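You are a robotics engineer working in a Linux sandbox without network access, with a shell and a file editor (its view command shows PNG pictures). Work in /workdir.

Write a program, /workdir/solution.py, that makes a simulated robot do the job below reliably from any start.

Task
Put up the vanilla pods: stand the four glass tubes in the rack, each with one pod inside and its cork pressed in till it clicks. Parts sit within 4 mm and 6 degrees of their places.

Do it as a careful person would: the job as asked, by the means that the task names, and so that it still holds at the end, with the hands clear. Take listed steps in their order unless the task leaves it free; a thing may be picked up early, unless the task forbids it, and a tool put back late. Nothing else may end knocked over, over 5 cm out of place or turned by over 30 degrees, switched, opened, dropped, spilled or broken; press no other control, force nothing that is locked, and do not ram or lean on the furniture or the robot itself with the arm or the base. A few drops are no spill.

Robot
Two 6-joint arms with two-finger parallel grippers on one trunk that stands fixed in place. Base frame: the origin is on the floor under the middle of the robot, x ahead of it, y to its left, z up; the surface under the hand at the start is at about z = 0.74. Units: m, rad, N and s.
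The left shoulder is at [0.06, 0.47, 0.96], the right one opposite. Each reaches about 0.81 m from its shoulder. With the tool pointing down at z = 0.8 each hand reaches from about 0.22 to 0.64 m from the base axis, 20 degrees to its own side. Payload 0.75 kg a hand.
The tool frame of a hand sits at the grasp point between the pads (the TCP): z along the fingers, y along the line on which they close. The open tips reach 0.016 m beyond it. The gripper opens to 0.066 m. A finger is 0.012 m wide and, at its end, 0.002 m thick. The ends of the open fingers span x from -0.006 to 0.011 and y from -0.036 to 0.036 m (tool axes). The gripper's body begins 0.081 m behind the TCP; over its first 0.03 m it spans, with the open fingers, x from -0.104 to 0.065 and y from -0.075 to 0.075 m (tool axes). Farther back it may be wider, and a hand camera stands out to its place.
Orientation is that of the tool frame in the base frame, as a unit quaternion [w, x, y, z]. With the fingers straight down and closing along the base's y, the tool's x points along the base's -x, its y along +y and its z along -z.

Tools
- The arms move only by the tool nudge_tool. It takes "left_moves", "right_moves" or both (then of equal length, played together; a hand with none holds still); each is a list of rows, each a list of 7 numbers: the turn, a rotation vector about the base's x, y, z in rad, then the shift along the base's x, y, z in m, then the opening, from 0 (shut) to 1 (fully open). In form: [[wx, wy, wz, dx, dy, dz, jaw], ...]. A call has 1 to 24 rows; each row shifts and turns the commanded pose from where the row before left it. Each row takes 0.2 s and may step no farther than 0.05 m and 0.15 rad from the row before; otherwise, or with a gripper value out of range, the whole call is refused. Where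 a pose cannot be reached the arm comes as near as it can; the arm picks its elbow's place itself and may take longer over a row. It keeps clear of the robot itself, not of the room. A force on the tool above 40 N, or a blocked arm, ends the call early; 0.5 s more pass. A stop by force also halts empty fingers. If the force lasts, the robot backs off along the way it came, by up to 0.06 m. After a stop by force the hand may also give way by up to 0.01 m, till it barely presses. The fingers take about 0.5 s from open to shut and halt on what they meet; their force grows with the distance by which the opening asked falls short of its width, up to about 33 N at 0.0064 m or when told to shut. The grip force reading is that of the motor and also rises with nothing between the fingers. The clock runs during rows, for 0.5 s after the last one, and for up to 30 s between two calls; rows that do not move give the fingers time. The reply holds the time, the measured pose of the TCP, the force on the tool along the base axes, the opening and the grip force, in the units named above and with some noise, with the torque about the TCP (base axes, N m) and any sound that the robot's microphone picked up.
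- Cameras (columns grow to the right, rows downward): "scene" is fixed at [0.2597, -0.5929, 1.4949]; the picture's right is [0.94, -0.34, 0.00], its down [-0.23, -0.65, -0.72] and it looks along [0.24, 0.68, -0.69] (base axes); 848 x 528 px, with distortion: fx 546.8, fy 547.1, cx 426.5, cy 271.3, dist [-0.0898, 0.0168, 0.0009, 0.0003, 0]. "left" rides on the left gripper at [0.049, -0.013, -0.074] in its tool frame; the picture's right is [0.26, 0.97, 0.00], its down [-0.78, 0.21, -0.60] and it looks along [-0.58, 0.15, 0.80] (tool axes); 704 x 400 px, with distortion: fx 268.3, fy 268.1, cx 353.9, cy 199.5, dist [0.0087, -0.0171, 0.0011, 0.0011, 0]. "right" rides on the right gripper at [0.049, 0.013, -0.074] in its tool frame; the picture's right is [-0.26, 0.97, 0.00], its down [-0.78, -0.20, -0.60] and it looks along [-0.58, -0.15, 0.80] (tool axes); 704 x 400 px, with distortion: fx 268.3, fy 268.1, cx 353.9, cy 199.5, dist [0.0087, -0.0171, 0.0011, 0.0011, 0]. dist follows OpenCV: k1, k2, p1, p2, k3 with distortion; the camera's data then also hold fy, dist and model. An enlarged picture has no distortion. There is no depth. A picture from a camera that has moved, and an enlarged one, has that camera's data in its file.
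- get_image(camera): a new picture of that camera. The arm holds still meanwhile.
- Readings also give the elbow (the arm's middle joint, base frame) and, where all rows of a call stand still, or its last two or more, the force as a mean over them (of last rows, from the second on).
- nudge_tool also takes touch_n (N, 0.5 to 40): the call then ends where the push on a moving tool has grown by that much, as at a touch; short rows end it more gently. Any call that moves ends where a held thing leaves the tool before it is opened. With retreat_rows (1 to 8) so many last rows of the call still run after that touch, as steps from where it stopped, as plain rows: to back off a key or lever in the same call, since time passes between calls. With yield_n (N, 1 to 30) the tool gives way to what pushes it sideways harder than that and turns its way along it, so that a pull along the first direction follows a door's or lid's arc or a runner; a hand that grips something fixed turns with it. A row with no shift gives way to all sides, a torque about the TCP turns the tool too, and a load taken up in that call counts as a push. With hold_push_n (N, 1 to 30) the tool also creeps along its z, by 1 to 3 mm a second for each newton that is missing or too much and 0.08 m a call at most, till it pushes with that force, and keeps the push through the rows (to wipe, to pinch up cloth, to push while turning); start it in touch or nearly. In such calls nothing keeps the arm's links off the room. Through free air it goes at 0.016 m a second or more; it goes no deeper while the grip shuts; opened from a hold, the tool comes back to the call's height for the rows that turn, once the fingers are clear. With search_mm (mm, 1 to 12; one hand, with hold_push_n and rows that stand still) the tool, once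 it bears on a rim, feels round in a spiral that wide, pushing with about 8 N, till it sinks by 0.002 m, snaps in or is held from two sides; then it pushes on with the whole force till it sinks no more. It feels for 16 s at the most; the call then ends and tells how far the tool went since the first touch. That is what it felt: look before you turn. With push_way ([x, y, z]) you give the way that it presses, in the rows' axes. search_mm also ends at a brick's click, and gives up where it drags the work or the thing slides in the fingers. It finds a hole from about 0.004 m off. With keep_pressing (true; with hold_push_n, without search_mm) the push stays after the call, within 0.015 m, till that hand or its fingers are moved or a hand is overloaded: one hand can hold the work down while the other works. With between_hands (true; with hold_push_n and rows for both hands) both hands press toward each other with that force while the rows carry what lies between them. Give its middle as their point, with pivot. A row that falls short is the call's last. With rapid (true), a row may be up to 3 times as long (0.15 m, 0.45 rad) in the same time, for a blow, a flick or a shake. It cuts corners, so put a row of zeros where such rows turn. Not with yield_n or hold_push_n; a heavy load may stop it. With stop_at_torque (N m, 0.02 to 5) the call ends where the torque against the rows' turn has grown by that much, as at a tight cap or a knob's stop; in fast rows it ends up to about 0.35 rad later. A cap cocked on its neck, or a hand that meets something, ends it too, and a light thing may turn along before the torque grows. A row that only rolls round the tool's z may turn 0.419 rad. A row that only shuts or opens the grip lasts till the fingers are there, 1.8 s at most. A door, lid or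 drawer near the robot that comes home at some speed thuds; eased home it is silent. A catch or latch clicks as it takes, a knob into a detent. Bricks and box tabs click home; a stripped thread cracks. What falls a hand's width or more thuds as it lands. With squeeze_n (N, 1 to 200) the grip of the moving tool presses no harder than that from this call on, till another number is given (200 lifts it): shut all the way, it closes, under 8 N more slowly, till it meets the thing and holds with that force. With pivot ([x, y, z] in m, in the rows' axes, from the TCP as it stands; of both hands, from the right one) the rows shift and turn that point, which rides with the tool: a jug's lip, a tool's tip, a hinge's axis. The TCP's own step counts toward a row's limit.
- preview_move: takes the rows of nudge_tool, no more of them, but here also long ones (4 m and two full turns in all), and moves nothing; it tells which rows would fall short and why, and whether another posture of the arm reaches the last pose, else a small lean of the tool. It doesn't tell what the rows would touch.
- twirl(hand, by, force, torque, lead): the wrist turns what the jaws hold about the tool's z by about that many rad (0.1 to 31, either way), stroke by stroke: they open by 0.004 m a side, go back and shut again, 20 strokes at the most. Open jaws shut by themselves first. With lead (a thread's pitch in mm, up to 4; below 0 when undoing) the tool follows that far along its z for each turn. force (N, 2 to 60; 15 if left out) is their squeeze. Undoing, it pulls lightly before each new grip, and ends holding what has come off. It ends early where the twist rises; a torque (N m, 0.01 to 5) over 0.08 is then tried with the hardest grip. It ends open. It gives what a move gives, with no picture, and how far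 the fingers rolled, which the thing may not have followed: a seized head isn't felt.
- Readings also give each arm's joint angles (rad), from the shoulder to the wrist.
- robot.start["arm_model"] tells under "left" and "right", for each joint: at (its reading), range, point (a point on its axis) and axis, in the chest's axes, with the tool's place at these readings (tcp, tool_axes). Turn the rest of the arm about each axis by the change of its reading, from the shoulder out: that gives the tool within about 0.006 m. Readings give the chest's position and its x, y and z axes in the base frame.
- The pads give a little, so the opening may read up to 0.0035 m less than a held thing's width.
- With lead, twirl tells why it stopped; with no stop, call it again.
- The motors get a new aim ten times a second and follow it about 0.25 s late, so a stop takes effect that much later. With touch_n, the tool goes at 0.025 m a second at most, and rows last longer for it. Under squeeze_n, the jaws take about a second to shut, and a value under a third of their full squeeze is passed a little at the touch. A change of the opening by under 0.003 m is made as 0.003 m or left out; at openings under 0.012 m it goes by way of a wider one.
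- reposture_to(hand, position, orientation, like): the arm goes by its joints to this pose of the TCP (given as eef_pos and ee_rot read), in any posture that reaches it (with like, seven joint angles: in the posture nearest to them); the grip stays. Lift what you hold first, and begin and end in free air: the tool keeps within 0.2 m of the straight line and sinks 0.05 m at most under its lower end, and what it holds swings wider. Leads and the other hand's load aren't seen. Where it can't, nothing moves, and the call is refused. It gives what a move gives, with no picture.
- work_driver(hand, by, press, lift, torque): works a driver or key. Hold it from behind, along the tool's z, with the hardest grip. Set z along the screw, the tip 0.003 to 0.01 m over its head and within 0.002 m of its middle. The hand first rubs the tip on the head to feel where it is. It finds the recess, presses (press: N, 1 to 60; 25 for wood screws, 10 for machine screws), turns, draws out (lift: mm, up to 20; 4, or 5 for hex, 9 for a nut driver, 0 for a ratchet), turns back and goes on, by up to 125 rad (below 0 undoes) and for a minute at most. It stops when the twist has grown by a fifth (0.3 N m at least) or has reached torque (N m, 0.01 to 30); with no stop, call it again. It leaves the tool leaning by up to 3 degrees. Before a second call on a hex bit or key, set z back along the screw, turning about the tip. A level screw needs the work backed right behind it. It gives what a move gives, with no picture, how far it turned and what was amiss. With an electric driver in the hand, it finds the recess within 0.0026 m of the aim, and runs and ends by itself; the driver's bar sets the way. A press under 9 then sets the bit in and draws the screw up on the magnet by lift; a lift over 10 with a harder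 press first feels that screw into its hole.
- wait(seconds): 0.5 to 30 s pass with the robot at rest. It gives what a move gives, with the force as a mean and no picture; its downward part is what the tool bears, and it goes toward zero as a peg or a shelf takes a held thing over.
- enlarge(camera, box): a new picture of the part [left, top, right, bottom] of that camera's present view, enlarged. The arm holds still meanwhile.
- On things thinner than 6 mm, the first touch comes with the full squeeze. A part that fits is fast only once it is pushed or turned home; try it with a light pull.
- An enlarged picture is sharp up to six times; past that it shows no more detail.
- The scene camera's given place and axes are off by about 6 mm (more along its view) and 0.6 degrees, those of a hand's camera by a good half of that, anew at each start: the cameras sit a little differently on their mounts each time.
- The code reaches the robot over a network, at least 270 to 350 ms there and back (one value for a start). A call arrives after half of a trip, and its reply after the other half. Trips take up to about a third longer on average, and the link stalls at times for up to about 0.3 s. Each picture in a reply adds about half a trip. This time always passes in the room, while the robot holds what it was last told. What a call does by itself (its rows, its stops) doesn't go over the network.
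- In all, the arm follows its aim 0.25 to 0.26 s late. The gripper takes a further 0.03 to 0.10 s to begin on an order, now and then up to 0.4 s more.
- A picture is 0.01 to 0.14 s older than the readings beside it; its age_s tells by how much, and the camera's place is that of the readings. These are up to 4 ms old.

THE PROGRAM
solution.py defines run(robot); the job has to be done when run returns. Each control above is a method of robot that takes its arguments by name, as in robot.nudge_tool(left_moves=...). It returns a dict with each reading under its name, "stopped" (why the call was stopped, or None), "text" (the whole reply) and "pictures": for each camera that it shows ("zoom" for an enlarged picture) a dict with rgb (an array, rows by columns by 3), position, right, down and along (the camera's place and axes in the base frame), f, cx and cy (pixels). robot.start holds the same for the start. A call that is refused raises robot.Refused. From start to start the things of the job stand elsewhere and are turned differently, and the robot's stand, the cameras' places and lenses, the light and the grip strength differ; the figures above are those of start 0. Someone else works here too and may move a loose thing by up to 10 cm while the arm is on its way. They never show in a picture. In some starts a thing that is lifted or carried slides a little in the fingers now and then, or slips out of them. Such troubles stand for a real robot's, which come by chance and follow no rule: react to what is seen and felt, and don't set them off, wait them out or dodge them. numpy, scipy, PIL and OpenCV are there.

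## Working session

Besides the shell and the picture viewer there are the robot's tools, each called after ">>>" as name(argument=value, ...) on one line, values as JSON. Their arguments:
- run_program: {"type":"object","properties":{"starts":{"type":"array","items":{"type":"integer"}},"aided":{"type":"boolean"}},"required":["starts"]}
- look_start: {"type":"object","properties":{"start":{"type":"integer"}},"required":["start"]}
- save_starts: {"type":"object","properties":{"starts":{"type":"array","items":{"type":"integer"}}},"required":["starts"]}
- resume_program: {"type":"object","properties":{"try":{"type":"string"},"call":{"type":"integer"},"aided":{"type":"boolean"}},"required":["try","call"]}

Start 0 reads:
t: 0.0
left_eef_pos: [0.3107, 0.1691, 1.0448]
left_ee_rot: [-0.004, 0.002, 1.0, 0.006]
left_ft_force: [0.3, -0.1, -1.0]
left_moment: [-0.06, -0.05, 0.0]
left_gripper_width: 0.0659
left_finger_force: 0.0
left_joint angles: [0.876, 0.119, 0.0, 1.473, 0.0, 1.566, 0.873]
left_elbow: [0.121, 0.3968, 1.2511]
right_eef_pos: [0.2748, -0.0879, 1.0901]
right_ee_rot: [-0.002, -0.001, 1.0, -0.007]
right_ft_force: [0.1, 1.0, -0.1]
right_moment: [-0.05, -0.02, 0.0]
right_gripper_width: 0.0659
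right_finger_force: 0.1
right_joint angles: [1.059, 0.307, 0.0, 1.056, -0.002, 1.792, 1.056]
right_elbow: [0.1319, -0.341, 1.2278]
chest position: [0.0, -0.0001, 0.9599]
chest axes: [[1.0, 0.0, 0.0], [0.0, 1.0, 0.0], [0.0, 0.0, 1.0]]
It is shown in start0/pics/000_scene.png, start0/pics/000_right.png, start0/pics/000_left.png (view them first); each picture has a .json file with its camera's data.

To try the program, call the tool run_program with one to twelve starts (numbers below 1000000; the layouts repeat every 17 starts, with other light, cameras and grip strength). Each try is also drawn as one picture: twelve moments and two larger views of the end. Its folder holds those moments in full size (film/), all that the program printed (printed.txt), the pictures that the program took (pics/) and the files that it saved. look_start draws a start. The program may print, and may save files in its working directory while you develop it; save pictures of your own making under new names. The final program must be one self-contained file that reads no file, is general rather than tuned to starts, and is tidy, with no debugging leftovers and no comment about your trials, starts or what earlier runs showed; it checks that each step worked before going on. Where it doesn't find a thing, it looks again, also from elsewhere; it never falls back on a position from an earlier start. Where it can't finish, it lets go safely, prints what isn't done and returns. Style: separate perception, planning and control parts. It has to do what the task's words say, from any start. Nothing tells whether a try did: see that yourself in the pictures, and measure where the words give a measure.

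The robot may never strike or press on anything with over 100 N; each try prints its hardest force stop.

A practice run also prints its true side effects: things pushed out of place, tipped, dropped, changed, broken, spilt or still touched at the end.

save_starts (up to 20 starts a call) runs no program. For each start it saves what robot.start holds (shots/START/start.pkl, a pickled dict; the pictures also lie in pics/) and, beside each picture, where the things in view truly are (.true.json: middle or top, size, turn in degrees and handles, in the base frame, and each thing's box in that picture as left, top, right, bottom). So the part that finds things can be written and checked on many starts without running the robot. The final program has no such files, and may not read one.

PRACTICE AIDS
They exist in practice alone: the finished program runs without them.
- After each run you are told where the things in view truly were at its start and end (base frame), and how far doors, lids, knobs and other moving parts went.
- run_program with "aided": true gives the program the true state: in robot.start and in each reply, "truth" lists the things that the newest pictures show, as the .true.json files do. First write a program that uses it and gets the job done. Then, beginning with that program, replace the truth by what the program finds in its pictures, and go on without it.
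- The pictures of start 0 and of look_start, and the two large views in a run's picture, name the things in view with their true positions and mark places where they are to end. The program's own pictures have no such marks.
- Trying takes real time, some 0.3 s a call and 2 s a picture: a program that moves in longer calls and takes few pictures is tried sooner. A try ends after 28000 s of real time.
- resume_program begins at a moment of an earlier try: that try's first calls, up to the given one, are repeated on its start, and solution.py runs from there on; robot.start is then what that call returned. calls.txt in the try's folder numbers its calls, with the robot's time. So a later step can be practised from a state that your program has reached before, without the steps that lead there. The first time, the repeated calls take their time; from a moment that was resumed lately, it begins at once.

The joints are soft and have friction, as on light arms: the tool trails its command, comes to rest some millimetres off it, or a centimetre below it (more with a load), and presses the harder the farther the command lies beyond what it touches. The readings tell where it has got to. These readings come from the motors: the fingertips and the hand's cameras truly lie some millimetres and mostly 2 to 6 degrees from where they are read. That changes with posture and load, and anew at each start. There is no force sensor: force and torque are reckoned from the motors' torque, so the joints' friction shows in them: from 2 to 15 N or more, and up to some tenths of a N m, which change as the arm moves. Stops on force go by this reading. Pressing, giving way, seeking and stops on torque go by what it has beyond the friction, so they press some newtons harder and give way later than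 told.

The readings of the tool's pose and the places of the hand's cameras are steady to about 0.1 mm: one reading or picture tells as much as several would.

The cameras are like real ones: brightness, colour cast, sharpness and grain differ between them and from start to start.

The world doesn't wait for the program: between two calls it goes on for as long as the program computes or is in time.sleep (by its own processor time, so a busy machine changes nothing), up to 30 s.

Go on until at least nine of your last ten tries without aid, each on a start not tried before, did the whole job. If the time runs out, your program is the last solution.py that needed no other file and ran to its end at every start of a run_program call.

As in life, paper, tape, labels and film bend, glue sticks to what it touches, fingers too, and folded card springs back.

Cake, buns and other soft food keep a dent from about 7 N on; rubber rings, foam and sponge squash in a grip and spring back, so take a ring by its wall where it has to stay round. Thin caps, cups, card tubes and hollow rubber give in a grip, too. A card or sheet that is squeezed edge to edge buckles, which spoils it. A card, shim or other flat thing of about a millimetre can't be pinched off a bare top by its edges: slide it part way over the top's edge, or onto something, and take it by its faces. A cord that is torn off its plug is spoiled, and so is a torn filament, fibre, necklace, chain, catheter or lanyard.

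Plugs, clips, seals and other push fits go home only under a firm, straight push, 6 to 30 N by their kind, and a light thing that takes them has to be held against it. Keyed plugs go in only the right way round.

```bash
cd /workdir; ls -laR . | head -50; cat start0/pics/*.json; nproc; free -g; python3 -c "import cv2, numpy, scipy; print(cv2.__version__, numpy.__version__, scipy.__version__)"
```

```text
.:
total 16
drwxr-xr-x  4 agent agent 4096 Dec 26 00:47 .
drwxr-xr-x 22 root  root  4096 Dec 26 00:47 ..
drwxr-xr-x  2 agent agent 4096 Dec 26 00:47 pics
drwxr-xr-x  3 agent agent 4096 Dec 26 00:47 start0

./pics:
total 8
drwxr-xr-x 2 agent agent 4096 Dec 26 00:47 .
drwxr-xr-x 4 agent agent 4096 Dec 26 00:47 ..

./start0:
total 12
drwxr-xr-x 3 agent agent 4096 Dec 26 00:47 .
drwxr-xr-x 4 agent agent 4096 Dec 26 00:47 ..
drwxr-xr-x 2 agent agent 4096 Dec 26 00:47 pics

./start0/pics:
total 1276
drwxr-xr-x 2 agent agent   4096 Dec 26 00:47 .
drwxr-xr-x 3 agent agent   4096 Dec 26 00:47 ..
-rw-r--r-- 1 agent agent    275 Jan  1  1970 000_left.json
-rw-r--r-- 1 agent agent 373492 Jan  1  1970 000_left.png
-rw-r--r-- 1 agent agent    279 Jan  1  1970 000_right.json
-rw-r--r-- 1 agent agent 330361 Jan  1  1970 000_right.png
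-rw-r--r-- 1 agent agent    277 Jan  1  1970 000_scene.json
-rw-r--r-- 1 agent agent 576587 Jan  1  1970 000_scene.png
{"position": [0.2621, 0.155, 1.1193], "right": [-0.2527, 0.9675, 0.0143], "down": [0.7818, 0.1955, 0.5922], "along": [0.5701, 0.1609, -0.8057], "f": 268.3, "cx": 353.9, "cy": 199.5, "fy": 268.1, "dist": [0.0087, -0.0171, 0.0011, 0.0011, 0], "model": "radial", "age_s": 0.029}{"position": [0.2267, -0.0738, 1.1639], "right": [0.2538, 0.9671, -0.0144], "down": [0.7791, -0.1956, 0.5957], "along": [0.5732, -0.1624, -0.8032], "f": 268.3, "cx": 353.9, "cy": 199.5, "fy": 268.1, "dist": [0.0087, -0.0171, 0.0011, 0.0011, 0], "model": "radial", "age_s": 0.029}{"position": [0.2597, -0.5929, 1.4949], "right": [0.9416, -0.3367, 0.0], "down": [-0.2336, -0.6533, -0.7201], "along": [0.2424, 0.6781, -0.6938], "f": 546.8, "cx": 426.5, "cy": 271.3, "fy": 547.1, "dist": [-0.0898, 0.0168, 0.0009, 0.0003, 0], "model": "radial", "age_s": 0.085}2
               total        used        free      shared  buff/cache   available
Mem:               3           0           3           0           0           3
Swap:              0           0           0
4.12.0 2.3.5 1.16.1
```

View /workdir/start0/pics/000_scene.png

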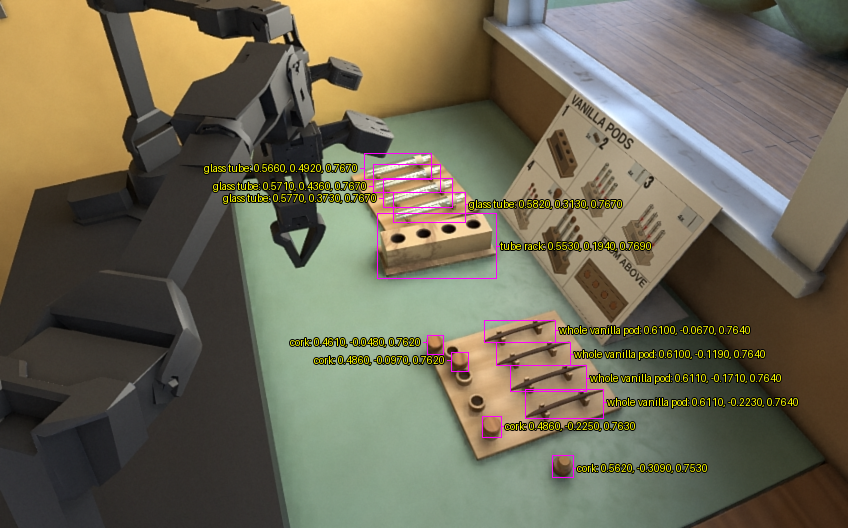

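View /workdir/start0/pics/000_right.png

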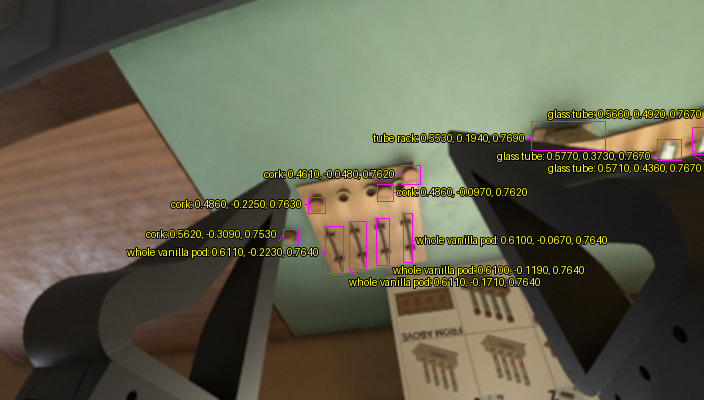

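View /workdir/start0/pics/000_left.png

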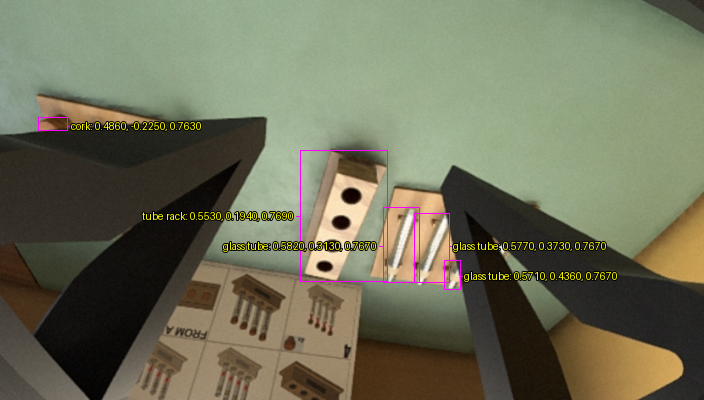

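>>> save_starts(starts=[0,1,2,3,4,5,6,7,8,9,10,11,12,13,14,15,16])

```text
shots/0: start.pkl, pics/000_scene.true.json, pics/000_right.true.json, pics/000_left.true.json
shots/1: start.pkl, pics/000_scene.true.json, pics/000_right.true.json, pics/000_left.true.json
shots/2: start.pkl, pics/000_scene.true.json, pics/000_right.true.json, pics/000_left.true.json
shots/3: start.pkl, pics/000_scene.true.json, pics/000_right.true.json, pics/000_left.true.json
shots/4: start.pkl, pics/000_scene.true.json, pics/000_right.true.json, pics/000_left.true.json
shots/5: start.pkl, pics/000_scene.true.json, pics/000_right.true.json, pics/000_left.true.json
shots/6: start.pkl, pics/000_scene.true.json, pics/000_right.true.json, pics/000_left.true.json
shots/7: start.pkl, pics/000_scene.true.json, pics/000_right.true.json, pics/000_left.true.json
shots/8: start.pkl, pics/000_scene.true.json, pics/000_right.true.json, pics/000_left.true.json
shots/9: start.pkl, pics/000_scene.true.json, pics/000_right.true.json, pics/000_left.true.json
shots/10: start.pkl, pics/000_scene.true.json, pics/000_right.true.json, pics/000_left.true.json
shots/11: start.pkl, pics/000_scene.true.json, pics/000_right.true.json, pics/000_left.true.json
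shots/12: start.pkl, pics/000_scene.true.json, pics/000_right.true.json, pics/000_left.true.json
shots/13: start.pkl, pics/000_scene.true.json, pics/000_right.true.json, pics/000_left.true.json
shots/14: start.pkl, pics/000_scene.true.json, pics/000_right.true.json, pics/000_left.true.json
shots/15: start.pkl, pics/000_scene.true.json, pics/000_right.true.json, pics/000_left.true.json
shots/16: start.pkl, pics/000_scene.true.json, pics/000_right.true.json, pics/000_left.true.json
```

>>> look_start(start=1)

```text
t: 0.0
left_eef_pos: [0.3229, 0.1445, 1.0649]
left_ee_rot: [-0.004, 0.001, 1.0, 0.006]
left_ft_force: [0.0, -0.4, 0.2]
left_moment: [-0.01, -0.07, 0.0]
left_gripper_width: 0.0661
left_finger_force: 0.0
left_joint angles: [0.892, 0.216, 0.0, 1.272, 0.0, 1.667, 0.888]
left_elbow: [0.1371, 0.375, 1.2401]
right_eef_pos: [0.3169, -0.7242, 0.9993]
right_ee_rot: [-0.01, 0.001, 1.0, 0.01]
right_ft_force: [0.6, 0.0, -0.4]
right_moment: [-0.02, -0.01, 0.01]
right_gripper_width: 0.0661
right_finger_force: 0.1
right_joint angles: [-0.78, 0.045, 0.0, 1.719, 0.0, 1.407, -0.778]
right_elbow: [0.1119, -0.5208, 1.2571]
chest position: [-0.0, 0.0, 0.9601]
chest axes: [[1.0, 0.0, 0.0], [0.0, 1.0, 0.0], [0.0, 0.0, 1.0]]
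pictures: runs/002_start1/pics/000_scene.png, runs/002_start1/pics/000_right.png, runs/002_start1/pics/000_left.png
```

```bash
cd /workdir; ls shots/0 shots/0/pics; cat shots/0/pics/000_scene.true.json; echo; python3 -c "
import pickle
s=pickle.load(open('shots/0/start.pkl','rb'))
for k,v in s.items():
    if k=='pictures':
        for c,p in v.items(): print(c,{a:(b if a!='rgb' else b.shape) for a,b in p.items()})
    else: print(k,repr(v))
"
```

```text
shots/0:
pics
start.pkl

shots/0/pics:
000_left.json
000_left.png
000_left.true.json
000_right.json
000_right.png
000_right.true.json
000_scene.json
000_scene.png
000_scene.true.json
{"time_s": 0.0, "things": [{"name": "tube rack", "centre": [0.553, 0.194, 0.769], "size": [0.23, 0.09, 0.058], "yaw": 176.0, "tilt": 0, "foot_top_z": [0.74, 0.798], "box": [377, 213, 496, 278]}, {"name": "glass tube", "centre": [0.566, 0.492, 0.767], "size": [0.024, 0.024, 0.165], "yaw": 95.0, "tilt": 90, "foot_top_z": [0.753, 0.781], "box": [364, 153, 431, 179]}, {"name": "glass tube", "centre": [0.571, 0.436, 0.767], "size": [0.024, 0.024, 0.165], "yaw": 95.0, "tilt": 90, "foot_top_z": [0.753, 0.781], "box": [373, 164, 440, 192]}, {"name": "glass tube", "centre": [0.577, 0.373, 0.767], "size": [0.024, 0.024, 0.165], "yaw": 95.0, "tilt": 90, "foot_top_z": [0.753, 0.781], "box": [383, 178, 452, 207]}, {"name": "glass tube", "centre": [0.582, 0.313, 0.767], "size": [0.024, 0.024, 0.165], "yaw": 95.0, "tilt": 90, "foot_top_z": [0.753, 0.781], "box": [393, 192, 465, 222]}, {"name": "whole vanilla pod", "centre": [0.61, -0.067, 0.764], "size": [0.009, 0.005, 0.136], "yaw": 90.0, "tilt": 90, "foot_top_z": [0.761, 0.767], "box": [484, 320, 555, 342]}, {"name": "whole vanilla pod", "centre": [0.61, -0.119, 0.764], "size": [0.009, 0.005, 0.136],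 "yaw": 90.0, "tilt": 90, "foot_top_z": [0.761, 0.767], "box": [496, 342, 570, 365]}, {"name": "whole vanilla pod", "centre": [0.611, -0.171, 0.764], "size": [0.009, 0.005, 0.136], "yaw": 90.0, "tilt": 90, "foot_top_z": [0.761, 0.767], "box": [510, 365, 586, 391]}, {"name": "whole vanilla pod", "centre": [0.611, -0.223, 0.764], "size": [0.009, 0.005, 0.136], "yaw": 90.0, "tilt": 90, "foot_top_z": [0.761, 0.767], "box": [525, 389, 603, 418]}, {"name": "cork", "centre": [0.461, -0.048, 0.762], "size": [0.028, 0.028, 0.026], "yaw": 89.0, "tilt": 0, "foot_top_z": [0.749, 0.775], "box": [427, 335, 443, 354]}, {"name": "cork", "centre": [0.562, -0.309, 0.753], "size": [0.028, 0.028, 0.026], "yaw": 109.0, "tilt": 180, "foot_top_z": [0.74, 0.766], "box": [552, 455, 573, 477]}, {"name": "cork", "centre": [0.486, -0.097, 0.762], "size": [0.028, 0.028, 0.026], "yaw": 75.0, "tilt": 3, "foot_top_z": [0.748, 0.776], "box": [451, 352, 468, 371]}, {"name": "cork", "centre": [0.486, -0.225, 0.763], "size": [0.028, 0.028, 0.026], "yaw": -90.0, "tilt": 0, "foot_top_z": [0.75, 0.776], "box": [482, 416, 501, 437]}]}
stopped None
text 't: 0.0\nleft_eef_pos: [0.3107, 0.1691, 1.0448]\nleft_ee_rot: [-0.004, 0.002, 1.0, 0.006]\nleft_ft_force: [0.3, -0.1, -1.0]\nleft_moment: [-0.06, -0.05, 0.0]\nleft_gripper_width: 0.0659\nleft_finger_force: 0.0\nleft_joint angles: [0.876, 0.119, 0.0, 1.473, 0.0, 1.566, 0.873]\nleft_elbow: [0.121, 0.3968, 1.2511]\nright_eef_pos: [0.2748, -0.0879, 1.0901]\nright_ee_rot: [-0.002, -0.001, 1.0, -0.007]\nright_ft_force: [0.1, 1.0, -0.1]\nright_moment: [-0.05, -0.02, 0.0]\nright_gripper_width: 0.0659\nright_finger_force: 0.1\nright_joint angles: [1.059, 0.307, 0.0, 1.056, -0.002, 1.792, 1.056]\nright_elbow: [0.1319, -0.341, 1.2278]\nchest position: [0.0, -0.0001, 0.9599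]\nchest axes: [[1.0, 0.0, 0.0], [0.0, 1.0, 0.0], [0.0, 0.0, 1.0]]'
t 0.0
left_eef_pos [0.3107, 0.1691, 1.0448]
left_ee_rot [-0.004, 0.002, 1.0, 0.006]
left_ft_force [0.3, -0.1, -1.0]
left_moment [-0.06, -0.05, 0.0]
left_gripper_width 0.0659
left_finger_force 0.0
left_joint angles [0.876, 0.119, 0.0, 1.473, 0.0, 1.566, 0.873]
left_elbow [0.121, 0.3968, 1.2511]
right_eef_pos [0.2748, -0.0879, 1.0901]
right_ee_rot [-0.002, -0.001, 1.0, -0.007]
right_ft_force [0.1, 1.0, -0.1]
right_moment [-0.05, -0.02, 0.0]
right_gripper_width 0.0659
right_finger_force 0.1
right_joint angles [1.059, 0.307, 0.0, 1.056, -0.002, 1.792, 1.056]
right_elbow [0.1319, -0.341, 1.2278]
chest position [0.0, -0.0001, 0.9599]
chest axes [[1.0, 0.0, 0.0], [0.0, 1.0, 0.0], [0.0, 0.0, 1.0]]
scene {'position': array([ 0.2597, -0.5929,  1.4949]), 'right': array([ 0.9416, -0.3367,  0.    ]), 'down': array([-0.2336, -0.6533, -0.7201]), 'along': array([ 0.2424,  0.6781, -0.6938]), 'f': 546.8, 'cx': 426.5, 'cy': 271.3, 'fy': 547.1, 'dist': array([-0.0898,  0.0168,  0.0009,  0.0003,  0.    ]), 'model': 'radial', 'age_s': 0.085, 'rgb': (528, 848, 3)}
right {'position': array([ 0.2267, -0.0738,  1.1639]), 'right': array([ 0.2538,  0.9671, -0.0144]), 'down': array([ 0.7791, -0.1956,  0.5957]), 'along': array([ 0.5732, -0.1624, -0.8032]), 'f': 268.3, 'cx': 353.9, 'cy': 199.5, 'fy': 268.1, 'dist': array([ 0.0087, -0.0171,  0.0011,  0.0011,  0.    ]), 'model': 'radial', 'age_s': 0.029, 'rgb': (400, 704, 3)}
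left {'position': array([0.2621, 0.155 , 1.1193]), 'right': array([-0.2527,  0.9675,  0.0143]), 'down': array([0.7818, 0.1955, 0.5922]), 'along': array([ 0.5701,  0.1609, -0.8057]), 'f': 268.3, 'cx': 353.9, 'cy': 199.5, 'fy': 268.1, 'dist': array([ 0.0087, -0.0171,  0.0011,  0.0011,  0.    ]), 'model': 'radial', 'age_s': 0.029, 'rgb': (400, 704, 3)}
arm_model {'left': {'at': [0.87685, 0.11921, 0.0, 1.47288, -0.0007, 1.56486, 0.87301], 'range': [[-3.05433, 3.05433], [-1.81514, 1.22173], [0.0, 0.0], [0.03491, 3.10669], [-3.05433, 3.05433], [-1.8326, 2.19911], [-3.05433, 3.05433]], 'point': [[0.06, 0.47, -0.048], [0.06, 0.47, 0.0], [0.06, 0.47, 0.0], [0.1206, 0.3971, 0.2908], [0.2485, 0.2434, 0.2865], [0.3125, 0.1666, 0.2844], [0.3115, 0.1679, 0.1797]], 'axis': [[0.0, 0.0, -1.0], [0.7687, 0.6396, 0.0], [0.0, 0.0, 0.0], [0.7687, 0.6396, 0.0], [-0.6395, 0.7685, 0.0213], [0.7687, 0.6396, 0.0007], [0.0093, -0.0123, 0.9999]], 'slides': [False, False, False, False, False, False, False], 'tcp': [0.3107, 0.169, 0.0847], 'tool_axes': [[-1.0, 0.003, 0.0085], [0.0031, 0.9999, 0.0123], [-0.0085, 0.0123, -0.9999]]}, 'right': {'at': [1.05994, 0.30735, 0.0, 1.05575, -0.00244, 1.79298, 1.05592], 'range': [[-3.05433, 3.05433], [-1.81514, 1.22173], [0.0, 0.0], [0.03491, 3.10669], [-3.05433, 3.05433], [-1.8326, 2.19911], [-3.05433, 3.05433]], 'point': [[0.06, -0.47, -0.0481], [0.06, -0.47, 0.0], [0.06, -0.47, 0.0], [0.1321, -0.3413, 0.2679], [0.2278, -0.1706, 0.3092], [0.2757, -0.0853, 0.3298], [0.2751, -0.0867, 0.2251]], 'axis': [[0.0, 0.0, 1.0], [-0.8723, 0.489, 0.0], [0.0, 0.0, 0.0], [-0.8723, 0.489, 0.0], [0.4784, 0.8535, 0.2063], [-0.8721, 0.4894, -0.0025], [-0.0049, -0.0137, -0.9999]], 'slides': [False, False, False, False, False, False, False], 'tcp': [0.2748, -0.088, 0.1301], 'tool_axes':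 [[-1.0, -0.0026, 0.0041], [-0.0026, 0.9999, -0.0137], [-0.0041, -0.0137, -0.9999]]}}
```

```bash
cd /workdir; mkdir -p tmp; python3 -c "
import cv2,numpy as np
for g in range(3):
    ims=[cv2.imread(f'shots/{i}/pics/000_scene.png') for i in range(g*6,min(17,g*6+6))]
    while len(ims)<6: ims.append(ims[0]*0)
    for i,im in enumerate(ims): cv2.putText(im,str(g*6+i),(10,30),0,1,(0,0,255),2)
    cv2.imwrite(f'tmp/m{g}.png',np.vstack([np.hstack(ims[i:i+2]) for i in (0,2,4)]))
"
```

```text
(no output)
```

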